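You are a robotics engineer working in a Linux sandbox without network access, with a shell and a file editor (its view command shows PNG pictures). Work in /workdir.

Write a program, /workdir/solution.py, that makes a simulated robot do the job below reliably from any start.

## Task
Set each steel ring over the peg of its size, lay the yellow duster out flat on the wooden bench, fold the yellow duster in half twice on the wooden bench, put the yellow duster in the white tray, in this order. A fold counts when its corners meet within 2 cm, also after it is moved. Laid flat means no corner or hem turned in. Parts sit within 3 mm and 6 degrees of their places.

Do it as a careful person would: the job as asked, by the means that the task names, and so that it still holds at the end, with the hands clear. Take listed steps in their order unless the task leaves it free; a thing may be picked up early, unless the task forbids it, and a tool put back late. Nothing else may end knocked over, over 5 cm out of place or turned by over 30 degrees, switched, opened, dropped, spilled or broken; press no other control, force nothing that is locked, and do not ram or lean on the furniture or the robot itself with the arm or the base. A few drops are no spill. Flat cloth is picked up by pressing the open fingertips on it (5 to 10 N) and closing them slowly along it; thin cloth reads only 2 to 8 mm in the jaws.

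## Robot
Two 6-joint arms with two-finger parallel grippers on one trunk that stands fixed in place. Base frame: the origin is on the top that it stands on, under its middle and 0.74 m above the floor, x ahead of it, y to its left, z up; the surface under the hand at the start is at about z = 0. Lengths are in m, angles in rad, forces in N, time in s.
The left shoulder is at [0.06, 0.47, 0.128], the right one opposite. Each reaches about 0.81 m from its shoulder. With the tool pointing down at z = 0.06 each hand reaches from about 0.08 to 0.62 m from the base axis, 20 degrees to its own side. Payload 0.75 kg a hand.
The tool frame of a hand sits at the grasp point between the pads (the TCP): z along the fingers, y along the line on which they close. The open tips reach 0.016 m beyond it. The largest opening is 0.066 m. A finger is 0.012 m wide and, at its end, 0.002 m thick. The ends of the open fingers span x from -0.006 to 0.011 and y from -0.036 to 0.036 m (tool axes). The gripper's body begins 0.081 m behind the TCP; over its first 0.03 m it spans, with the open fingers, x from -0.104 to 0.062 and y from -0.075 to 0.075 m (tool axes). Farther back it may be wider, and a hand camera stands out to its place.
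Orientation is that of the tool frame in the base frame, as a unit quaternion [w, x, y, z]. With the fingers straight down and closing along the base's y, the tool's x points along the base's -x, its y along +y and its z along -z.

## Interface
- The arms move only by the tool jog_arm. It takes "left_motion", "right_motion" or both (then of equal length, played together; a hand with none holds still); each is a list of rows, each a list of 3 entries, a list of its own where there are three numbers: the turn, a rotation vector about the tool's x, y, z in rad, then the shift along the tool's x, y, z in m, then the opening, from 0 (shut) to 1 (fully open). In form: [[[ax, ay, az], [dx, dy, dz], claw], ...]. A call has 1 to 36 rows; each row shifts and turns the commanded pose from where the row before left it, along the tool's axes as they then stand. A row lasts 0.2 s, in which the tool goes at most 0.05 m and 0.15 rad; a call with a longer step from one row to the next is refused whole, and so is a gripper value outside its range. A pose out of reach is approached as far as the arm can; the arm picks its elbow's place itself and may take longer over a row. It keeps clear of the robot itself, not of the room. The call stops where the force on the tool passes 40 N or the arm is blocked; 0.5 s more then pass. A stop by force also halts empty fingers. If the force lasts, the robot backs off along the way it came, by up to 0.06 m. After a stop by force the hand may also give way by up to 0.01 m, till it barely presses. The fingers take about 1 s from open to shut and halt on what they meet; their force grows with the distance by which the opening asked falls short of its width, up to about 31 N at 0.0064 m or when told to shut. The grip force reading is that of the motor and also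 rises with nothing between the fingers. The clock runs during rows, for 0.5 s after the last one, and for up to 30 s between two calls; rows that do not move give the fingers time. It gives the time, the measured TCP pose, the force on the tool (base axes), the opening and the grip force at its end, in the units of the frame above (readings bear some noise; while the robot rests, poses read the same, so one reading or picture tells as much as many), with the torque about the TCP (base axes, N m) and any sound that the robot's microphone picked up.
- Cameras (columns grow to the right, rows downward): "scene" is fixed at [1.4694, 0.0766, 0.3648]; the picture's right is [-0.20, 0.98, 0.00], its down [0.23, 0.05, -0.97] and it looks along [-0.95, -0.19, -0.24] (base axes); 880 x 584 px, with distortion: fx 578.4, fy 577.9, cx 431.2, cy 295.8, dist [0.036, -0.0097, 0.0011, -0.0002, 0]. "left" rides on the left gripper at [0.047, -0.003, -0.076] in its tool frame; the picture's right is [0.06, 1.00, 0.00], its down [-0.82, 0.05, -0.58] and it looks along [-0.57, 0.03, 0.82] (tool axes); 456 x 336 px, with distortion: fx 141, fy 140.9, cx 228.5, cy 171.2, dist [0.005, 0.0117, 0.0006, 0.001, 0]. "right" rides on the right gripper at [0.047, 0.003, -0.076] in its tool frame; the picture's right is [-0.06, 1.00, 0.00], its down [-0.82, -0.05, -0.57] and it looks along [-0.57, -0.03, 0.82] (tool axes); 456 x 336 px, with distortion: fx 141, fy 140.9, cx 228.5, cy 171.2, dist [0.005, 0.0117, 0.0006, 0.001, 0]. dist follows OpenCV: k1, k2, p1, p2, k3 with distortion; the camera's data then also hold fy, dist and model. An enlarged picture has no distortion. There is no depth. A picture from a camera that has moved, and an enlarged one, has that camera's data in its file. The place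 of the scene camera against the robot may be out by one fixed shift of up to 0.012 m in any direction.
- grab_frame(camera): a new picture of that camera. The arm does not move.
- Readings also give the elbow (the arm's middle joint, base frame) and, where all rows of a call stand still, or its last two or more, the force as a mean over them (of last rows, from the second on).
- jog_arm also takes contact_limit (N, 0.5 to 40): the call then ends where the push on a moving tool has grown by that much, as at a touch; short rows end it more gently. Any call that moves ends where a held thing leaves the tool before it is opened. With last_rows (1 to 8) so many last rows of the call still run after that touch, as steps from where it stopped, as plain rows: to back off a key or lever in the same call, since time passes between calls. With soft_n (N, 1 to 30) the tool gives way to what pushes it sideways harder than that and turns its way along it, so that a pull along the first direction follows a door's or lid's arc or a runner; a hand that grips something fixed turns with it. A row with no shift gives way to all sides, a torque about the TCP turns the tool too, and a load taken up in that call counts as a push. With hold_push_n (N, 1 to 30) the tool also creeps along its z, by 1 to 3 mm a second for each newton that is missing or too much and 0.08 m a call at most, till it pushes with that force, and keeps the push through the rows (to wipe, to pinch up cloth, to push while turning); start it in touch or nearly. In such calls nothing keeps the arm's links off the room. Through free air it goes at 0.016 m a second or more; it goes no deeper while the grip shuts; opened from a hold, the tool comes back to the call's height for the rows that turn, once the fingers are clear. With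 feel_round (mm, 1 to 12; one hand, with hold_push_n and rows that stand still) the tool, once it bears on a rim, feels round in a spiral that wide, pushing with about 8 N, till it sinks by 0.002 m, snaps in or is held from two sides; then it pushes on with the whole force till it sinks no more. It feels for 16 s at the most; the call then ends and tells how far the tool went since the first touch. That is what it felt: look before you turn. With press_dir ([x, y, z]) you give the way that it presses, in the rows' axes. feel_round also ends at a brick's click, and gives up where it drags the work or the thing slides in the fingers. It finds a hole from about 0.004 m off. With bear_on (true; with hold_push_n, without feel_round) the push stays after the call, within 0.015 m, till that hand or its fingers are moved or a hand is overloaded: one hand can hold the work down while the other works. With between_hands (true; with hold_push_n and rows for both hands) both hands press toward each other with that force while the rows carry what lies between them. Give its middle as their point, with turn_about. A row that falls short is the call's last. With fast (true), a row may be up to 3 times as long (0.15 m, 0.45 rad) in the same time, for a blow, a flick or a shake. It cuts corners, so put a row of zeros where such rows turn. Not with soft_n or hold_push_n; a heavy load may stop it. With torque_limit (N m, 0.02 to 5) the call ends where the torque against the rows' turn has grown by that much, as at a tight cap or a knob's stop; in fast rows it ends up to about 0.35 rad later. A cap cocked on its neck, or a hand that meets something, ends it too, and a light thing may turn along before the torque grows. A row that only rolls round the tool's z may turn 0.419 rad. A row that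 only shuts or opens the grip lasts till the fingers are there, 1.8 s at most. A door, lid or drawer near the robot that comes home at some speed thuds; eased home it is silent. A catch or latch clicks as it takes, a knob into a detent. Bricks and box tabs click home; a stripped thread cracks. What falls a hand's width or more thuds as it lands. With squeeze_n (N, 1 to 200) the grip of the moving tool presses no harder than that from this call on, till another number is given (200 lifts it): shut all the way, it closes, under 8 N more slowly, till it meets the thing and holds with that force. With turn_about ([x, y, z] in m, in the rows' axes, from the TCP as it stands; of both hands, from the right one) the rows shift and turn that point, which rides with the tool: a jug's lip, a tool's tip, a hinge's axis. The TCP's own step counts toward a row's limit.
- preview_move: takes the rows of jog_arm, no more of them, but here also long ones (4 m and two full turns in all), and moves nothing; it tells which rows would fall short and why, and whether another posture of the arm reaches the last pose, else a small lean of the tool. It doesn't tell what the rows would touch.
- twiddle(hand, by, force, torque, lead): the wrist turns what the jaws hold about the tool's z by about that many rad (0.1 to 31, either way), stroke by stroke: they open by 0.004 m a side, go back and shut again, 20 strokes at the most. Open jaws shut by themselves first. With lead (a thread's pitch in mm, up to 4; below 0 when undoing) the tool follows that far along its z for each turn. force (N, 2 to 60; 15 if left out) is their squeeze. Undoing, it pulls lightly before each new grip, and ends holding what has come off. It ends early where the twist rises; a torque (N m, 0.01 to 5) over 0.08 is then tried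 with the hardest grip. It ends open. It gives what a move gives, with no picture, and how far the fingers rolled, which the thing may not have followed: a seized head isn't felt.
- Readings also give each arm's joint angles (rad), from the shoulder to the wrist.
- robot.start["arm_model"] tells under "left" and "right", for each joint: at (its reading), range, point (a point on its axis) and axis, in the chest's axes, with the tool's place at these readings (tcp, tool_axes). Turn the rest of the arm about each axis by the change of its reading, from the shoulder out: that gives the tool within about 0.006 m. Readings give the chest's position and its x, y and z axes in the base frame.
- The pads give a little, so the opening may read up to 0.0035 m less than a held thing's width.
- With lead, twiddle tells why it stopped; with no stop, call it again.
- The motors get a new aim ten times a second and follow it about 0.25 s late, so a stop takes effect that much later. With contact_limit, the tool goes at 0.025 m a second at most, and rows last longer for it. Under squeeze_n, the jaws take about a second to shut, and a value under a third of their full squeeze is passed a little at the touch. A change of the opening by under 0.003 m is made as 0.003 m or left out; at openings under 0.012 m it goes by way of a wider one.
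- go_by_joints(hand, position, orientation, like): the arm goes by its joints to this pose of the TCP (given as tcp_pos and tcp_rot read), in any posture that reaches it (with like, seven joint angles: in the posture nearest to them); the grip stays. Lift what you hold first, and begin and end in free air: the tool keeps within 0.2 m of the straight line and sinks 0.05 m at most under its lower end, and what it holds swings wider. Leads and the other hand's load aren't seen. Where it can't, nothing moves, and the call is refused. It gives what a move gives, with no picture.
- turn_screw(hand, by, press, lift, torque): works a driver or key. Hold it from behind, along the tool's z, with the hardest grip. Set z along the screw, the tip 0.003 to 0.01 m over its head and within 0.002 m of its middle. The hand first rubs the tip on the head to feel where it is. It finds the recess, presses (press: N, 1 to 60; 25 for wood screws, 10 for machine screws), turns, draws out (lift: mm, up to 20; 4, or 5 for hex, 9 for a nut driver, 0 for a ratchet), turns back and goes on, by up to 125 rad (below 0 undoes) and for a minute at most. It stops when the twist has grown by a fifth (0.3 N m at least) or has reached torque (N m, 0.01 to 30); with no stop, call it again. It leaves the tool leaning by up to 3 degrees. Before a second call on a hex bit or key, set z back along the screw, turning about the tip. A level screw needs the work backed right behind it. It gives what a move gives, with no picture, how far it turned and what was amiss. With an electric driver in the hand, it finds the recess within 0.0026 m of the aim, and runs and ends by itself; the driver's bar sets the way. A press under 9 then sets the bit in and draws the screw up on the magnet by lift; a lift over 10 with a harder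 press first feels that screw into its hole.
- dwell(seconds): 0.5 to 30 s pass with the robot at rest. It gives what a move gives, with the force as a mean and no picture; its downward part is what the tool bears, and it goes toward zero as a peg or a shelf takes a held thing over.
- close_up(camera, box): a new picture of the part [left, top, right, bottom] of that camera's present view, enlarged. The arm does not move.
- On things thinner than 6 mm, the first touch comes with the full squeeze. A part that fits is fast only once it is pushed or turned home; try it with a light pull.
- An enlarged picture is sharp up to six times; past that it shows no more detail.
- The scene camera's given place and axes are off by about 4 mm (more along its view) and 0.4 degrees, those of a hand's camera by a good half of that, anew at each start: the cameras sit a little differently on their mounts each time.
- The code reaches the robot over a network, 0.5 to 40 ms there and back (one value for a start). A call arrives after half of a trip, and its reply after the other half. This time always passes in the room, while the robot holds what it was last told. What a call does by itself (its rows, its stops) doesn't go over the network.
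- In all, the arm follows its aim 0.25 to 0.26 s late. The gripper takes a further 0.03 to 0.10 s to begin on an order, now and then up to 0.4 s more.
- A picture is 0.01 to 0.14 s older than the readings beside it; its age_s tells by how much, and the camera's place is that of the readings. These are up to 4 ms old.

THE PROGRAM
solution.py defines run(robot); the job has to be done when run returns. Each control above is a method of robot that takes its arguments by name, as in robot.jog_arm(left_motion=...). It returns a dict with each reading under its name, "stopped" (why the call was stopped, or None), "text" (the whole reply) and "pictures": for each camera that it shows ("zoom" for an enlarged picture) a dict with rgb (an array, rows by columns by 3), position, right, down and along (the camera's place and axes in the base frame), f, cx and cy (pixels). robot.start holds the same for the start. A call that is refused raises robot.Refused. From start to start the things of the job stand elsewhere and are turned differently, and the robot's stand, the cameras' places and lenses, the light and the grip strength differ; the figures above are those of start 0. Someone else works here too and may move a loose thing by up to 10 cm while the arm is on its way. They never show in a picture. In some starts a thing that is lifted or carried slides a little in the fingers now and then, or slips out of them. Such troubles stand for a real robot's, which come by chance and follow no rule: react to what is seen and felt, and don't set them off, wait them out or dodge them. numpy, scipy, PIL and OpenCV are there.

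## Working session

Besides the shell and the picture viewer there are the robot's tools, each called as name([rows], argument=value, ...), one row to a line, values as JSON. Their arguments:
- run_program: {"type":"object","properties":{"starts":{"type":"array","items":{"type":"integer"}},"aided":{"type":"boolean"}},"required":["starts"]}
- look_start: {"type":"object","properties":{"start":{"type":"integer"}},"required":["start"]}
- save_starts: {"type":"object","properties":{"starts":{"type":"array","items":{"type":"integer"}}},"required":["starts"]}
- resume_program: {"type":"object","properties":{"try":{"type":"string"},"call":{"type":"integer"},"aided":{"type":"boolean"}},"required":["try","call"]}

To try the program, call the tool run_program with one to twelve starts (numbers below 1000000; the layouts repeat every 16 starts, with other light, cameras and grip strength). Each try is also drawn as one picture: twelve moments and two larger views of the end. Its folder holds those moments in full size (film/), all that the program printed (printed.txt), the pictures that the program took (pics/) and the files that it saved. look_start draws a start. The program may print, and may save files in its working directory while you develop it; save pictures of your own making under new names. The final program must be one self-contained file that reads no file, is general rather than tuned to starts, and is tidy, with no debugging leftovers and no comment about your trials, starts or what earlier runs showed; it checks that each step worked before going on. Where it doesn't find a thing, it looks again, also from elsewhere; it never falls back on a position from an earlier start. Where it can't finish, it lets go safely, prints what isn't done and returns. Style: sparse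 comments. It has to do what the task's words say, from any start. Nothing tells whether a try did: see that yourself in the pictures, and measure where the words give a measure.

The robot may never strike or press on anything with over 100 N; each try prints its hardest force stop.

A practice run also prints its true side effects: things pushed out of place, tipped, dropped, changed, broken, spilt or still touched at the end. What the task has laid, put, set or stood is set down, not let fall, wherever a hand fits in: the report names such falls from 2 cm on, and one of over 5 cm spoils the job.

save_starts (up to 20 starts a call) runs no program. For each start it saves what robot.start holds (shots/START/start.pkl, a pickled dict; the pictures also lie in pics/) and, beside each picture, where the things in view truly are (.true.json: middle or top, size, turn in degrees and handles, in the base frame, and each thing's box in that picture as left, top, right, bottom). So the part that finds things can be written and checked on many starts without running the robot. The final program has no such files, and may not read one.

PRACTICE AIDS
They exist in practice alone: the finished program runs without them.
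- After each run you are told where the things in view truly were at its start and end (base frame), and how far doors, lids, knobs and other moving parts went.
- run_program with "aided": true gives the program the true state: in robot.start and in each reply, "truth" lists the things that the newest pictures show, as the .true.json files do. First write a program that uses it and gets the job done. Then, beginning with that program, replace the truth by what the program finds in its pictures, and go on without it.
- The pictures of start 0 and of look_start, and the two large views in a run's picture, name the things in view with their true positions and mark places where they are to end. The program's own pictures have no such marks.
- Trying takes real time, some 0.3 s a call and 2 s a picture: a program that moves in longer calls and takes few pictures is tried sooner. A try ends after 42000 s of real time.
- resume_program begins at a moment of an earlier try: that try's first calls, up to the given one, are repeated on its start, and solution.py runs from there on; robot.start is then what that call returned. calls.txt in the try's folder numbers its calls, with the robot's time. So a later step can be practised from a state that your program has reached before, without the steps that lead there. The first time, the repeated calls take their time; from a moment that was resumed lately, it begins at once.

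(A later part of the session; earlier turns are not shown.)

```bash
cd /workdir; ls; ls runs | tail -30; wc -l src/*.py exp/*.py; cat build.sh
```

```text
build.sh
exp
pics
runs
shots
solution.py
src
start0
tools_m.py
014_start24
015_start24
016_start32
016_start33
016_start34
016_start35
016_start36
016_start37
016_start38
016_start39
016_start41
016_start42
016_start45
016_start46
017_start39
019_start39
020_start39
021_start39
022_start48
022_start51
022_start53
022_start54
022_start56
022_start57
022_start58
022_start59
022_start60
022_start61
022_start62
022_start63
   372 src/cloth.py
   323 src/core.py
   152 src/core_old.py
   273 src/core_v1.py
    96 src/dev.py
   356 src/rings.py
   312 src/rings_v1.py
   300 src/see.py
   151 src/see_old.py
   291 src/see_v1.py
   136 src/sheet.py
    26 exp/cl0.py
    65 exp/cl1.py
    22 exp/e1.py
    22 exp/e2.py
    21 exp/e3.py
    36 exp/e4.py
   162 exp/e5.py
   174 exp/e6.py
    33 exp/fit0.py
    19 exp/folds.py
    20 exp/joints.py
    16 exp/lays.py
    89 exp/lib0.py
    20 exp/m1.py
    90 exp/mock.py
    14 exp/mockres.py
    24 exp/off.py
    28 exp/r1.py
     8 exp/r2.py
    22 exp/r3.py
     5 exp/r4.py
    19 exp/res.py
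    15 exp/seq.py
    38 exp/stows.py
     5 exp/sub.py
    29 exp/util.py
    53 exp/x.py
  3837 total
#!/bin/sh
# build.sh MAIN
cd /workdir && cat src/core.py src/dev.py src/see.py src/sheet.py src/rings.py src/cloth.py $1 > solution.py
```

```bash
cd /workdir; cat src/cloth.py
```

```text
NEAR = 0.15
AHEAD, LEFT = level(0.0), level(np.pi / 2)
LOOKOUTS = ((0.3, 0.1), (0.55, 0.1), (0.5, 0.35), (0.4, -0.15))


def across(hand, corner, forward):
    """The yaw that closes the jaws along a corner's middle line and points most nearly forward."""
    yaws = heading(corner.inward) + np.array([0.5, -0.5]) * np.pi
    return max(yaws, key=lambda yaw: level(yaw) @ forward - 9 * (abs(wrap(yaw - hand.bearing(corner.tip))) > 2.6))


def tips_at(hand, point, yaw, tilt=0.0, roll=0.0, loose=True):
    """A pose with the lower edge of the fingertips at the point."""
    pose = hand.pose(np.array(point), yaw, tilt, (0.0, 0.0, TIP), 0.006, roll, loose)
    return moved(pose, -axes_of(pose)[:, 0] * np.clip(0.025 * pose[4], -0.005, 0.005))


def over(hand, corner, forward, depth, z=0.0, lean=0.0):
    """A pose with the fingertips that far inside a corner, leaning so that they point inward."""
    yaw = across(hand, corner, forward)
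    roll = lean * np.sign(level(yaw + np.pi / 2) @ corner.inward)
    return tips_at(hand, at(corner.tip + depth * corner.inward, z), yaw, roll=roll, loose=lean > 0.3 or z > 0)


def strain(hand, corner, forward):
    """How far the tool has to tilt to pinch a corner."""
    with suppress(Trouble):
        if norm((corner.tip - hand.shoulder)[:2]) > 0.21:
            return abs(over(hand, corner, forward, 0.01)[4])
    return np.pi


class Duster:
    """Lays the duster flat, folds it twice and puts it in the tray."""

    def __init__(self, body, lane):
        self.body, self.lane = body, lane
        self.spot = np.array([0.46, lane, 0.0])
        self.floor = {hand: 0.001 for hand in body.hands}
        self.depth = {}
        self.folds = 0
        self.failures = 0
        self.tray = None
        self.done = False

    def run(self):
        for _ in range(30):
            try:
                self.step(self.overview())
                self.failures = 0
            except Trouble as trouble:
                self.failures += 1
                pass  # PRINT
                log('TROUBLE', trouble)  # dev
                self.let_go()
            if self.done:
                return

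    def step(self, sheet):
        corners, size = sheet.four(), sides(sheet.frame())
        lengths = sides(corners)
        dev_sheet(self, sheet)  # dev
        if sheet.area > V['area'] and lengths.min() > V['side'] and max(corner.flaw for corner in corners) < V['flaw']:
            self.first_fold(corners)
        elif self.folds == 1 and size[0] < 0.19 and size[1] < 0.33 and sheet.area > 0.42:
            self.second_fold(corners)
        elif self.folds == 2 and size.max() < 0.2 and sheet.area > 0.2:
            if self.in_tray(sheet.outline, 0.005).all():
                self.done = True
            else:
                self.stow(corners)
        else:
            self.folds = 0
            self.spread(sheet)

    def look(self, spot, distance):
        hand = self.body.left
        pose = hand.pose(spot, -np.pi / 2, 0.0, eye(distance, 0.13), loose=True)
        if self.body.right.grip:
            self.body.alone(hand, pose, 0.1, grip=JAW, hold=1)
        else:
            self.body.travel({hand: pose}, 0.1, grip=JAW, hold=1)
        return self.body.picture(hand, spot, 0.75 / distance)

    def overview(self):
        DEV['tag'] = f'over{self.folds}'  # dev
        for spot in (self.spot, *(at(place, 0.0) for place in LOOKOUTS)):
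            with suppress(Trouble):
                for distance in ((0.5, 0.44, 0.32)[self.folds], 0.5, 0.53):
                    sheet = Sheet(self.look(spot, distance), spot, 0.3, 0.002 + 0.002 * self.folds)
                    spot = self.spot = sheet.middle
                    if sheet.whole:
                        break
                return sheet
        raise Trouble("the duster is not to be seen")

    def follow(self, legs, **options):
        """Moves the hands that hold the duster along a list of {hand: pose}."""
        if not self.body.move({hand: [leg[hand] for leg in legs] for hand in legs[0]}, **options):
            raise Trouble("the duster slipped or an arm was held up")

    def let_go(self):
        body = self.body
        holding = [hand for hand in body.hands if hand.grip < 0.1]
        if holding:
            middle = np.mean([hand.tips for hand in holding], 0)
            shift = at(np.clip(middle[:2] - [0.7 * middle[2], 0], [0.2, self.lane - 0.1], [0.42, self.lane + 0.15]) - middle[:2], 0.0)
            with suppress(Trouble):
                self.follow([{hand: tips_at(hand, at(hand.tips + shift, 0.04), hand.aim[3]) for hand in holding}])
            body.move({hand: hand.aim for hand in holding}, grip=0.03)
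            self.spot = at(middle + shift, 0.0) + 0.08 * AHEAD
        for hand in body.hands:
            body.rise(hand, 0.08)
        if body.right.aim[1] > -0.3:
            with suppress(Trouble):
                body.travel({body.right: body.right.rest}, grip=JAW)

    def take(self, corners, forward, opening=0.033, layers=1, aside=0.0):
        """Looks closely at {hand: corner} and pinches each, or the place that far along its edge."""
        body, seen = self.body, dict(corners)
        for attempt in range(3):
            places = {hand: corner.beside(forward[hand], aside) for hand, corner in corners.items()}
            centres = {hand: (place.tip + corners[hand].tip) / 2 + 0.015 * place.inward for hand, place in places.items()}
            body.travel({hand: hand.pose(centres[hand], across(hand, place, forward[hand]), spot=eye(0.19 + aside, 0.17), loose=True)
                         for hand, place in places.items()}, grip=JAW, hold=1)
            for hand, corner in corners.items():
                DEV['tag'] = f"take {DEV['step']}"  # dev
                close = Sheet(body.picture(hand, centres[hand], 2.2), corner.tip, 0.1, 0.0015 * layers).near(corner.tip, 0.045)
                if close is None:
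                    raise Trouble("a corner of the duster is not where it was")
                dev_tip(hand, corner, close)  # dev
                seen[hand] = Corner(close.tip, corner.edges if layers > 1 else close.edges)
            self.pinch({hand: seen[hand].beside(forward[hand], aside) for hand in corners}, forward, opening, layers, 6.5 + 2 * attempt)
            corners = {hand: seen[hand] for hand in corners if hand.width < 0.0008}
            if not corners:
                return seen
            opening += 0.005
        raise Trouble("the duster cannot be pinched there")

    def press(self, poses, opening, layers, push):
        """Sets the open fingertips down at {hand: pose} until they push that hard."""
        body = self.body
        body.ease({hand: moved(pose, (0.008 + 0.003 * layers) * UP) for hand, pose in poses.items()}, 0.003, grip=opening)
        body.move({hand: moved(hand.aim, (pose[2] + 0.001 * layers + self.floor[hand] - hand.now[2]) * UP)
                   for hand, pose in poses.items()}, speed=0.04)
        for _ in range(6):
            light = [hand for hand in poses if hand.force[2] < push]
            if light:
                body.move({hand: moved(hand.aim, -(push + 2.5 - max(2.0, hand.force[2])) / 2500 * UP) for hand in light})
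        DEV['info'] = {hand: f'off {((hand.now - pose)[:3] * 1000).round(1)} F {hand.force[2]}' for hand, pose in poses.items()}  # dev

    def shut(self, shifts, opening):
        """Shuts the jaws slowly while each hand of {hand: shift} goes that way."""
        shares = np.r_[np.linspace(0, 1, int(opening / 0.006) + 2)[1:], 1, 1]
        if not self.body.play({hand: [(moved(hand.aim, shift * share), (1 - share) * opening / JAW) for share in shares]
                               for hand, shift in shifts.items()}):
            self.body.move({hand: hand.aim for hand in shifts}, grip=0.0)

    def pinch(self, corners, forward, opening, layers, push):
        """Presses one finger on the duster and one on the bench beside it, shuts them and lifts."""
        gap = 0.004 + 0.0005 * (layers - 1)
        poses = {hand: over(hand, corner, forward[hand], opening / 2 - gap, lean=0.04 + (layers - 1) * 0.0016 / opening)
                 for hand, corner in corners.items()}
        self.press(poses, opening, layers, push)
        for hand, pose in poses.items():
            self.depth[hand] = 0.65 * opening
            if layers == 1:
                self.floor[hand] = np.clip(hand.now[2] - pose[2] - 0.0008, self.floor[hand] - 0.006, self.floor[hand] + 0.002)
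        self.shut({hand: corner.inward * opening * (V['share'] - 0.5) for hand, corner in corners.items()}, opening)
        self.body.move({hand: [moved(hand.aim, 0.016 * UP + 0.004 * corner.inward), moved(hand.aim, 0.05 * UP + 0.025 * corner.inward)]
                        for hand, corner in corners.items()}, speed=0.1)
        for hand in poses: dev_pinch(self.body, hand, opening, DEV['info'][hand])  # dev

    def gather(self, hand, point, yaw, opening=JAW, push=8.0):
        """Pinches up all that lies under the open fingers."""
        pose = tips_at(hand, point, yaw, loose=False)
        self.body.alone(hand, moved(pose, 0.06 * UP), 0.1)
        self.press({hand: pose}, opening, 4, push)
        self.shut({hand: np.zeros(3)}, opening)
        self.body.shift(hand, 0.06 * UP, speed=0.08)
        dev_pinch(self.body, hand, opening, DEV['info'][hand])  # dev
        if hand.width < 0.0008:
            raise Trouble("the duster cannot be pinched there")

    def set_down(self, corners, forward, z):
        """Brings the held tips low over {hand: corner}, lets them unbend and strokes them outward."""
        body = self.body
        lift, lean, end = V['release']
        poses = {hand: over(hand, corner, forward[hand], self.depth[hand] + (0.55 - 0.5 * lean) * lift, z + lift + self.floor[hand], lean)
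                 for hand, corner in corners.items()}
        self.follow([{hand: moved(pose, 0.012 * UP) for hand, pose in poses.items()}], speed=0.12)
        self.follow([{hand: moved(pose, (hand.aim - hand.now)[:3]) for hand, pose in poses.items()}], speed=0.08)
        dev_down(body, poses)  # dev
        body.move({hand: hand.aim for hand in poses}, grip=0.0125 + max(hand.width for hand in poses))
        body.move({hand: [moved(hand.aim, z * UP - run * corner.inward) for run, z in ((0.02, end - lift), (0.04, end - lift), (0.04, 0.04))]
                   for hand, corner in corners.items()}, speed=0.08)

    def spread(self, sheet):
        left, right = self.body.hands
        pairs = []
        for ours, theirs in permutations(sheet.corners, 2):
            hem, length = unit(ours.tip - theirs.tip), norm(ours.tip - theirs.tip)
            facing = min((theirs.edges @ hem).max(), (ours.edges @ -hem).max())
            if 0.24 < length < 0.31 and hem[1] > -0.1 and facing > 0.9 and max(ours.flaw, theirs.flaw) < 3.6:
                cost = ours.flaw + theirs.flaw + 100 * max(0.0, SIDE - 0.005 - length) + 2 * (1 - hem[1]) - 1.5 * (ours.tip + theirs.tip)[0]
                if max(strain(left, ours, -hem), strain(right, theirs, hem)) < 0.6:
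                    pairs.append((cost, ours, theirs, hem))
        if pairs and self.failures < 2:
            _, ours, theirs, hem = min(pairs, key=lambda pair: pair[0])
            DEV['step'] = 'pair'  # dev
            seen = self.take({left: ours, right: theirs}, {left: -hem, right: hem})
            self.lay_out(norm(seen[left].tip - seen[right].tip))
        else:
            self.open_up(sheet)

    def open_up(self, sheet):
        """Gets two neighbouring corners into the hands, from any heap."""
        body, (left, right) = self.body, self.body.hands
        toward = level(left.bearing(sheet.middle))
        corners = [corner for corner in sheet.corners if strain(left, corner, toward) < 0.5 and corner.flaw < 9]
        if not corners or self.failures % 3 == 2 or self.in_tray(sheet.outline, 0.03).any():
            point = sheet.deepest()
            hand = min(body.hands, key=lambda hand: abs(norm(hand.shoulder - point) - 0.35))
            DEV['step'] = 'middle'  # dev
            self.gather(hand, point, hand.bearing(point), 0.055)
            if self.in_tray(sheet.outline, 0.03).any():
                self.follow([{hand: tips_at(hand, at(point, 0.33), hand.aim[3])}])
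            self.trail(hand)
            self.let_go()
            return
        corner = min(corners, key=lambda corner: corner.flaw + (30 if sheet.area < 0.36 else 8) * norm(corner.tip - left.shoulder))
        DEV['step'] = 'first'  # dev
        aside = corner.flaw < 4 and sheet.area > 0.36 and not self.failures
        self.take({left: corner}, {left: toward}, *((0.045, 1, 0.055) if aside else (0.036, 1)))
        self.trail(left)

        DEV['step'], DEV['tag'] = 'trail', 'trail'  # dev
        spot = at(left.tips, 0.0) - 0.33 * LEFT
        body.travel({right: right.pose(spot, np.pi / 2, 0.0, eye(0.33, 0.1), loose=True)}, grip=JAW)
        sheet = Sheet(body.picture(right, spot, 2.0), spot, 0.2)
        dev_cloth('trail')  # dev
        corner = min(sheet.corners, key=lambda corner: corner.flaw - 70 * norm(corner.tip - left.tips), default=None)
        if corner is None:
            raise Trouble("no corner trails")
        corner = self.take({right: corner}, {right: level(0.5)})[right]
        width = min(0.375, norm(corner.tip - left.tips) - 0.012)
        yaw = np.clip(right.aim[3], -0.3, 0.8)
        self.drape(width, min(0.26, SIDE ** 2 / (width + 0.03) - 0.011), {left: (-1.2, -1.57), right: (yaw, yaw)})
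        body.move({left: left.aim}, grip=0.03)

        DEV['step'], DEV['tag'] = 'apex', 'apex'  # dev
        spot = np.array([0.3, self.lane, 0.0])
        sheet = Sheet(self.look(spot, 0.42), spot, 0.25)
        dev_cloth('apex')  # dev
        held = at(right.tips, 0.0)
        corners = [corner for corner in sheet.corners if 0.19 < norm(corner.tip - held) < 0.3 and corner.tip[0] > NEAR + 0.09]
        corner = min(corners, key=lambda corner: corner.flaw - 30 * corner.tip[0], default=None)
        if corner is None:
            raise Trouble("no second corner shows")
        corner = self.take({left: corner}, {left: unit(held - corner.tip)})[left]
        self.lay_out(norm(corner.tip - held) + 0.018)

    def trail(self, hand):
        """Lets the duster hang from one hand and draws it out on the bench, so that a corner trails."""
        yaw = -hand.sign * np.pi / 2
        start = hand.tips
        path = [((start[0] + 0.27) / 2, start[1], 0.2, 0.3), (0.27, -0.12 * hand.sign, 0.43, 0.9), (0.26, -0.13 * hand.sign, 0.4, 0.9),
                (0.25, 0.02 * hand.sign, 0.34, 0.7), (0.25, 0.2 * hand.sign, 0.19, 0.5), (0.25, 0.38 * hand.sign, 0.04, 0.4)]
        if hand is self.body.right:
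            path = path[:3] + [(0.25, -0.05, 0.2, 0.5), (0.25, -0.2, 0.04, 0.3)]
        self.follow([{hand: tips_at(hand, point[:3], yaw, point[3])} for point in path], speed=0.2)

    def drape(self, width, length, yaws):
        """Hangs the duster between the hands and draws it down on the bench toward the robot."""
        def both(x, z, share, tilt):
            return {hand: tips_at(hand, (x, self.lane + hand.sign * width / 2, z), np.interp(share, (0, 1), yaws[hand]),
                                  tilt * abs(np.sin(yaws[hand][0]))) for hand in yaws}

        knee = NEAR + length - 0.047
        middle = np.mean([hand.tips[0] for hand in yaws])
        self.follow([both((middle + 0.35) / 2, 0.16, 0, 0.3), both(knee + 0.03, length + 0.06, 0, 0.7),
                     both(knee + V['run'] - 0.01, length + 0.055, 0, 0.9)], hold=1)
        dev_hang(self.body)  # dev
        self.follow([both(knee + V['run'], length + 0.024, 0, 0.9), both(knee, length - 0.037, 0.15, 0.7),
                     both((knee + NEAR) / 2 + 0.01, length / 2, 0.55, 0.4), both(NEAR + 0.025, 0.035, 1, 0.1)], speed=V['speed'])

    def lay_out(self, hem):
        """Lays the duster out from two corners that were seen that far apart."""
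        left, right = self.body.hands
        inset = sum(self.depth.values()) / np.sqrt(2)
        width = min(SIDE - 0.002, hem + 0.015) - inset
        self.drape(width, SIDE - 0.007, {left: (-1.15, -2.3), right: (1.15, 2.3)})
        corners = {hand: Corner((NEAR, self.lane + hand.sign * (width + inset) / 2), [AHEAD, -hand.sign * LEFT]) for hand in (left, right)}
        self.set_down(corners, {left: -LEFT, right: LEFT}, 0.0)
        self.spot = np.array([NEAR + SIDE / 2, self.lane, 0.0])
        DEV['lays'] += 1; V.update(dict(area=0.9, side=0.255, flaw=5.5) if DEV['lays'] >= 3 else {})  # dev

    def first_fold(self, corners):
        left, right = self.body.hands
        hem = unit(corners[2].tip - corners[1].tip)
        self.folds = 0
        DEV['step'] = 'fold1'  # dev
        self.fold({left: corners[2], right: corners[1]}, {left: corners[3], right: corners[0]}, {left: -hem, right: hem}, 0.033, 0.0)
        self.spot = np.average([corner.tip for corner in corners], 0, [3, 1, 1, 3])

    def second_fold(self, corners):
        hand = self.body.left
        DEV['step'] = 'fold2'  # dev
        self.fold({hand: corners[3]}, {hand: corners[0]}, {hand: unit(corners[2].tip - corners[3].tip)}, V['second'], V['aside'])
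        self.spot = np.average([corner.tip for corner in corners], 0, [3, 3, 1, 1])

    def fold(self, corners, targets, forward, opening, aside):
        """Takes {hand: corner} over to {hand: target}, which it keeps in sight."""
        layers = 2 ** self.folds
        self.take(corners, forward, opening, layers, aside)
        starts = {hand: (hand.tips, hand.aim[3]) for hand in corners}

        def arc(share, z):
            poses = {}
            for hand, (start, yaw) in starts.items():
                end = targets[hand].beside(forward[hand], aside)
                point = start + (end.tip + self.depth[hand] * end.inward - start) * share
                poses[hand] = tips_at(hand, at(point, z), yaw + wrap(across(hand, end, forward[hand]) - yaw) * share)
            return poses

        for legs in (((0.2, 0.112), (0.43, 0.135), (0.64, 0.115)), ((0.82, 0.075), (0.92, 0.052))):
            self.follow([arc(*leg) for leg in legs], speed=0.14, hold=1)
            for hand, target in targets.items():
                DEV['tag'] = f"mid {DEV['step']}"  # dev
                with suppress(Trouble):
                    seen = Sheet(self.body.picture(hand, target.tip, 2.0), target.tip, 0.08, 0.0015 * layers).near(target.tip, 0.04)
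                    dev_tip(hand, target, seen)  # dev
                    if seen and seen.flaw < 6 and seen.inward @ target.inward > 0.8:
                        targets[hand] = Corner(seen.tip, target.edges)
        self.set_down({hand: target.beside(forward[hand], aside) for hand, target in targets.items()}, forward, 0.002 * layers)
        self.folds += 1

    def in_tray(self, points, margin):
        if self.tray is None:
            return np.zeros(len(points), bool)
        return abs((points - self.tray[:3]) @ turn(self.tray[3] * UP)).max(1) < TRAY + margin

    def see_tray(self):
        DEV['tag'] = 'tray'  # dev
        for place in ((0.55, self.lane + 0.25), (0.45, 0.42), (0.55, 0.1)):
            spot = at(place, 0.0)
            self.tray = find_tray(self.look(spot, 0.42), spot, 0.3)
            if self.tray is not None:
                return
        raise Trouble("the tray is not to be seen")

    def stow(self, corners):
        """Tows the packet by the side where its folds nest along the bench and over the tray's rim."""
        hand, forward = self.body.left, unit(corners[2].tip - corners[3].tip)
        self.see_tray()
        DEV['step'] = 'stow'  # dev
        self.take({hand: corners[3]}, {hand: forward}, V['stow'], 4, SIDE / 4)
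        way = level(self.tray[3] + np.pi / 2 * np.round((hand.bearing(self.tray) - self.tray[3]) / (np.pi / 2)))
        path = [hand.tips] + [at(self.tray[:3] + run * way, z + self.floor[hand])
                              for run, z in ((-0.33, 0.035), (-0.22, 0.04), (-0.15, 0.065), (-0.08, 0.065), (0.035, 0.04))]
        tail, legs = at(hand.tips, 0.0) - 0.08 * np.cross(UP, forward), []
        for first, last in zip(path, path[1:]):
            for point in np.linspace(first, last, int(norm(last - first) / 0.02) + 2)[1:]:
                tail = at(point, 0.0) + 0.08 * unit(tail - at(point, 0.0))
                legs.append({hand: tips_at(hand, point, heading(point - tail) - np.pi / 2)})
        self.follow(legs, speed=0.11)
        release, V['release'] = V['release'], (0.02, 0.0, 0.018)  # dev
        self.set_down({hand: Corner(self.tray[:3] + (SIDE / 4 + 0.008) * way, [-way, -way])}, {hand: np.cross(way, UP)}, 0.007)
        V['release'] = release  # dev
        self.spot = self.tray[:3]
```

```bash
cd /workdir; cat src/core.py
```

```text
from contextlib import contextmanager, suppress
from itertools import permutations

import cv2
import numpy as np
from scipy.ndimage import gaussian_filter1d, maximum_filter
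from scipy.optimize import least_squares
from scipy.spatial.transform import Rotation

UP = np.array([0.0, 0.0, 1.0])
DOWN = np.diag([-1.0, 1.0, -1.0])
TIP = 0.016
JAW = 0.066
UPPER_ARM, FOREARM, WRIST = 0.306, 0.3, 0.2
# Expected errors of an arm: six joint offsets, its base's shift, its camera's turn and shift.
ARM_ERRORS = np.r_[[0.011] * 3, [0.035] * 3, [0.004] * 3, [0.005] * 3, [0.002] * 3]
# How far each joint rests from its command: by its load, and to either side by its friction.
SAG = np.array([0.0, 0.018, 0.003, 0.0, 0.004, 0.002])
PLAY = np.array([0.007, 0.022, 0.025, 0.02, 0.014, 0.013])


class Trouble(Exception):
    """A step could not be done."""


def turn(vector):
    return Rotation.from_rotvec(vector).as_matrix()


def turn_of(matrix):
    return Rotation.from_matrix(matrix).as_rotvec()


def norm(v):
    return np.linalg.norm(v, axis=-1)


def unit(v):
    return v / np.maximum(norm(v), 1e-9)[..., None]


def limited(v, length):
    return v * length / max(length, norm(v))


def wrap(angle):
    return (angle + np.pi) % (2 * np.pi) - np.pi


def heading(v):
    return np.arctan2(v[1], v[0])


def level(angle):
    return np.array([np.cos(angle), np.sin(angle), 0.0])


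def at(point, z):
    return np.array([point[0], point[1], z])


def moved(pose, shift):
    return np.r_[pose[:3] + shift, pose[3:]]


def axes_of(pose):
    """Tool axes of a pose [x, y, z, yaw, tilt, roll]; tilt points the fingers ahead."""
    return Rotation.from_euler("ZYX", [pose[3], -pose[4], pose[5]]).as_matrix() @ DOWN


def eye(distance, angle=0.09):
    """A point in the hand camera's clear view, in tool axes."""
    return np.array([0.047 - distance * np.sin(angle), 0.0, distance * np.cos(angle) - 0.076])


class Hand:
    """One arm. Poses are true ones; `errors` ties them to what the motors read."""

    def __init__(self, side, start):
        self.side = side
        self.sign = 1 if side == "left" else -1
        self.shoulder = np.array(start["chest position"]) + start["arm_model"][side]["point"][1]
        self.errors = np.zeros(len(ARM_ERRORS))
        self.read(start)
        self.sent = self.reading
        self.home = [*self.angles[:6], 0.0]
        self.adrift = False
        self.grip = 1.0
        self.lens = start["pictures"][side]
        pos, rot = self.reading
        axes = np.c_[self.lens["right"], self.lens["down"], self.lens["along"]]
        self.mount = (self.lens["position"] - pos) @ rot, Rotation.from_matrix(rot.T @ axes).as_matrix()

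    def read(self, reply):
        w, x, y, z = reply[self.side + "_tcp_rot"]
        self.reading = np.array(reply[self.side + "_tcp_pos"]), Rotation.from_quat([x, y, z, w]).as_matrix()
        self.force = np.array(reply[self.side + "_force"])
        self.width = reply[self.side + "_width"]
        self.angles = reply[self.side + "_joint angles"]

    def joints(self, pos, rot):
        """Points and axes of the six joints."""
        wrist = pos - WRIST * rot[:, 2]
        span = wrist - self.shoulder
        side = level(heading(span) + np.pi / 2)
        lift = np.arccos(min(1.0, (UPPER_ARM ** 2 + span @ span - FOREARM ** 2) / (2 * UPPER_ARM * norm(span))))
        elbow = self.shoulder + UPPER_ARM * turn(-lift * side) @ unit(span)
        fore = unit(wrist - elbow)
        return (np.array([self.shoulder, self.shoulder, elbow, wrist, wrist, wrist]),
                np.array([UP, side, side, fore, unit(np.cross(fore, rot[:, 2])), rot[:, 2]]))

    def true(self, pos, rot):
        points, axes = self.joints(pos, rot)
        shifted = pos
        for point, axis, offset in zip(points[::-1], axes[::-1], self.errors[5::-1]):
            swing = turn(axis * offset)
            shifted, rot = point + swing @ (shifted - point), swing @ rot
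        return shifted + self.errors[6:9], rot

    def as_read(self, pose):
        wanted = axes_of(pose)
        pos, rot = pose[:3], wanted
        for _ in range(3):
            true_pos, true_rot = self.true(pos, rot)
            pos, rot = pos + pose[:3] - true_pos, wanted @ true_rot.T @ rot
        return pos, rot

    def pose_of(self, reading):
        pos, rot = self.true(*reading)
        yaw, pitch, roll = Rotation.from_matrix(rot @ DOWN).as_euler("ZYX")
        return np.r_[pos, self.bearing(pos) + wrap(yaw - self.bearing(pos)), -pitch, roll]

    @property
    def now(self):
        return self.pose_of(self.reading)

    @property
    def aim(self):
        return self.pose_of(self.sent)

    @property
    def tips(self):
        pos, rot = self.true(*self.reading)
        return pos + TIP * rot[:, 2]

    @property
    def rest(self):
        return self.pose(np.array([0.3, 0.33 * self.sign, 0.23]))

    def camera(self, reading):
        pos, rot = self.true(*reading)
        return pos + rot @ (self.mount[0] + self.errors[12:]), rot @ turn(self.errors[9:12]) @ self.mount[1]

    def bearing(self, point):
        return heading(np.asarray(point)[:2] - self.shoulder[:2])

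    def reaches(self, pose, spare=0.012):
        pos, rot = self.as_read(pose)
        points, axes = self.joints(pos, rot)
        return (norm(points[3] - self.shoulder) < UPPER_ARM + FOREARM - spare
                and points[2, 2] - self.shoulder[2] > 0.048 + spare
                and axes[3] @ axes[5] > np.cos(2.19 - 6 * spare))

    def pose(self, point, yaw=None, tilt=0.0, spot=(0.0, 0.0, 0.0), spare=0.012, roll=0.0, loose=False):
        """A pose with the tool's spot at the point, tilted (if loose, also rolled) as far as the reach needs."""
        bearing = self.bearing(point)
        yaw = bearing if yaw is None else bearing + wrap(yaw - bearing)
        way = level(bearing - yaw)[:2] if loose else np.array([np.sign(np.cos(bearing - yaw)), 0.0])
        for extra in np.arange(0, 1.3, 0.04):
            pose = np.r_[point, yaw, np.array([tilt, roll]) + extra * way]
            pose[:3] -= axes_of(pose) @ spot
            if self.reaches(pose, spare):
                return pose
        raise Trouble(f"the {self.side} hand does not reach {np.round(point, 2)}")

    def rates(self, pose):
        """Change of the pose with each joint."""
        points, axes = self.joints(*self.as_read(pose))
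        angles = np.c_[UP, -level(pose[3] + np.pi / 2), -axes_of(pose)[:, 0]]
        return np.r_[np.cross(axes, pose[:3] - points).T, np.linalg.solve(angles, axes.T)]

    def row(self, pose, grip):
        """The row from the commanded pose to this one, drawn in where it lies beyond the arm's length."""
        last_pos, last_rot = self.sent
        pos, rot = self.as_read(pose)
        span = pos - WRIST * rot[:, 2] - self.shoulder
        furthest = np.sqrt(max(0.01, (UPPER_ARM + FOREARM - 0.0015) ** 2 - span[2] ** 2))
        pos = pos - max(0.0, norm(span[:2]) - furthest) * level(heading(span))
        swing, step = limited(turn_of(last_rot.T @ rot), 0.149), limited((pos - last_pos) @ last_rot, 0.0495)
        self.sent, self.grip = (last_pos + last_rot @ step, last_rot @ turn(swing)), float(grip)
        return [swing.tolist(), step.tolist(), self.grip]


class Body:
    """Moves the hands, keeps track of their commanded poses and takes their pictures."""

    def __init__(self, robot):
        self.robot = robot
        self.left = Hand("left", robot.start)
        self.right = Hand("right", robot.start)
        self.hands = (self.left, self.right)

    def other(self, hand):
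        return self.right if hand is self.left else self.left

    def note(self, reply):
        for hand in self.hands:
            hand.read(reply)
        return reply

    def play(self, tracks, **options):
        """Runs {hand: [(pose, grip), ...]}, a row an entry. False if it did not run as asked."""
        for first in range(0, len(next(iter(tracks.values()))), 36):
            rows = {hand.side + "_motion": [hand.row(*step) for step in track[first:first + 36]]
                    for hand, track in tracks.items()}
            try:
                reply = self.note(self.robot.jog_arm(**rows, **options))
            except self.robot.Refused as refusal:
                for hand in tracks:
                    hand.sent, hand.adrift = hand.reading, True
                raise Trouble(f"a move was refused: {refusal}") from None
            dev_note(self, reply, rows, options)  # dev
            if reply["stopped"] or "out of reach" in reply["text"]:
                lost = [hand for hand in tracks if reply["stopped"] or norm((hand.now - hand.aim)[:3]) > 0.03]
                for hand in tracks:
                    hand.adrift = True
                    hand.sent = hand.reading if hand in lost else hand.sent
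                if lost:
                    return False
        return True

    def anchor(self, hand, pose, like):
        """Goes by the joints, which also makes the arm's commanded pose known again after a stop."""
        pos, rot = hand.as_read(pose)
        orientation = np.roll(Rotation.from_matrix(rot).as_quat(), 1).tolist()
        with suppress(self.robot.Refused):
            reply = self.note(self.robot.go_by_joints(hand=hand.side, position=pos.tolist(), orientation=orientation, like=like))
            hand.sent, hand.adrift = (pos, rot), False
            dev_note(self, reply)  # dev

    def move(self, goals, speed=0.22, grip=None, hold=0, **options):
        """Moves {hand: pose or list of poses} together on straight legs."""
        paths = {hand: np.vstack([hand.aim, poses]) for hand, poses in goals.items()}
        tracks = {hand: [] for hand in goals}
        for leg in range(1, len(next(iter(paths.values())))):
            steps = [path[leg] - path[leg - 1] for path in paths.values()]
            rows = int(max(max(norm(step[:3]) / (0.2 * speed), norm(step[3:]) / 0.125) for step in steps)) + 1
            for hand, path in paths.items():
                opening = hand.grip if grip is None else min(1.0, grip / JAW)
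                tracks[hand] += [(pose, opening) for pose in np.linspace(path[leg - 1], path[leg], rows + 1)[1:]]
        return self.play({hand: track + track[-1:] * hold for hand, track in tracks.items()}, **options)

    def shift(self, hand, shift, **options):
        return self.move({hand: moved(hand.aim, shift)}, **options)

    def rise(self, hand, z):
        """Goes straight up until the readings show the height."""
        for _ in range(3):
            if hand.now[2] < z:
                self.shift(hand, (z + 0.015 - hand.now[2]) * UP, speed=0.1)

    def travel(self, goals, height=0.09, **options):
        """Goes to {hand: pose} at no less than the height, and makes up for a stop on the way."""
        def raised(pose):
            return moved(pose, max(0.0, height - pose[2]) * UP)

        for _ in range(3):
            for hand in goals:
                if abs(hand.angles[4]) > 2.3 or hand.angles[5] < 0:
                    log('UNWIND', hand.side, hand.angles)  # dev
                    self.anchor(hand, hand.pose(at(hand.shoulder + 0.4 * level(hand.bearing(hand.now)), 0.24)), hand.home)
            legs = {hand: [raised(hand.aim), raised(goal), goal] for hand, goal in goals.items()}
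            self.move(legs, **options)
            if all(norm((hand.now - goal)[:3]) < 0.03 for hand, goal in goals.items()):
                for hand, goal in goals.items():
                    if hand.adrift and goal[2] > 0.085:
                        self.anchor(hand, goal, hand.angles)
                return
            for hand in goals:
                hand.sent, hand.adrift = hand.reading, True
        raise Trouble("an arm is held up")

    def alone(self, hand, goal, height, **options):
        """Travels with one hand while the other gets out of the way."""
        other = self.other(hand)
        if other.sign * other.aim[1] > 0.3:
            self.travel({hand: goal}, height, **options)
        elif hand.width < hand.grip * JAW + 0.005:
            self.travel({other: other.rest, hand: goal}, height, **options)
        else:
            self.travel({other: other.rest})
            self.travel({hand: goal}, height, **options)

    def ease(self, goals, tolerance, **options):
        """Comes down on {hand: pose} with each joint's friction taken up the way that a further descent needs."""
        leads, backs = {}, {}
        for hand, goal in goals.items():
            rates = hand.rates(goal)
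            sinking = np.linalg.solve(rates, [0, 0, -1, 0, 0, 0])
            ways = np.where(sinking < -0.1, -1.0, 1.0)
            leads[hand] = rates @ (ways * PLAY - SAG)
            backs[hand] = -rates @ (2.4 * ways * PLAY + 0.006 * sinking)
        for _ in range(3):
            self.move({hand: [goal + leads[hand] + share * backs[hand] for share in (1.2, 0.25)]
                       for hand, goal in goals.items()}, speed=0.14, **options)
            self.move({hand: goal + hand.aim - hand.now for hand, goal in goals.items()}, speed=0.05)
            leads = {hand: hand.aim - hand.now for hand in goals}
            for hand, goal in goals.items(): log('   ease', (hand.now - goal) * 1000)  # dev
            if all(norm((hand.now - goal)[:3] * [1, 1, 0.3]) < tolerance for hand, goal in goals.items()):
                return True
        return False

    def picture(self, hand, point, zoom):
        """An enlarged picture from the hand's camera, centred on the point as far as it can be."""
        pos, rot = hand.camera(hand.reading)
        local = (point - pos) @ rot
        size = np.array(hand.lens["rgb"].shape[1::-1])
        middle = hand.lens["f"] * local[:2] / max(local[2], 0.01) + [hand.lens["cx"], hand.lens["cy"]]
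        corner = np.clip(middle - size / zoom / 2, 0, size - size / zoom)
        box = np.r_[corner, corner + size / zoom].astype(int).tolist()
        reply = self.robot.close_up(camera=hand.side, box=box)
        dev_pic(reply, hand.side, box, self)  # dev
        return View(reply["pictures"]["zoom"], hand)
```

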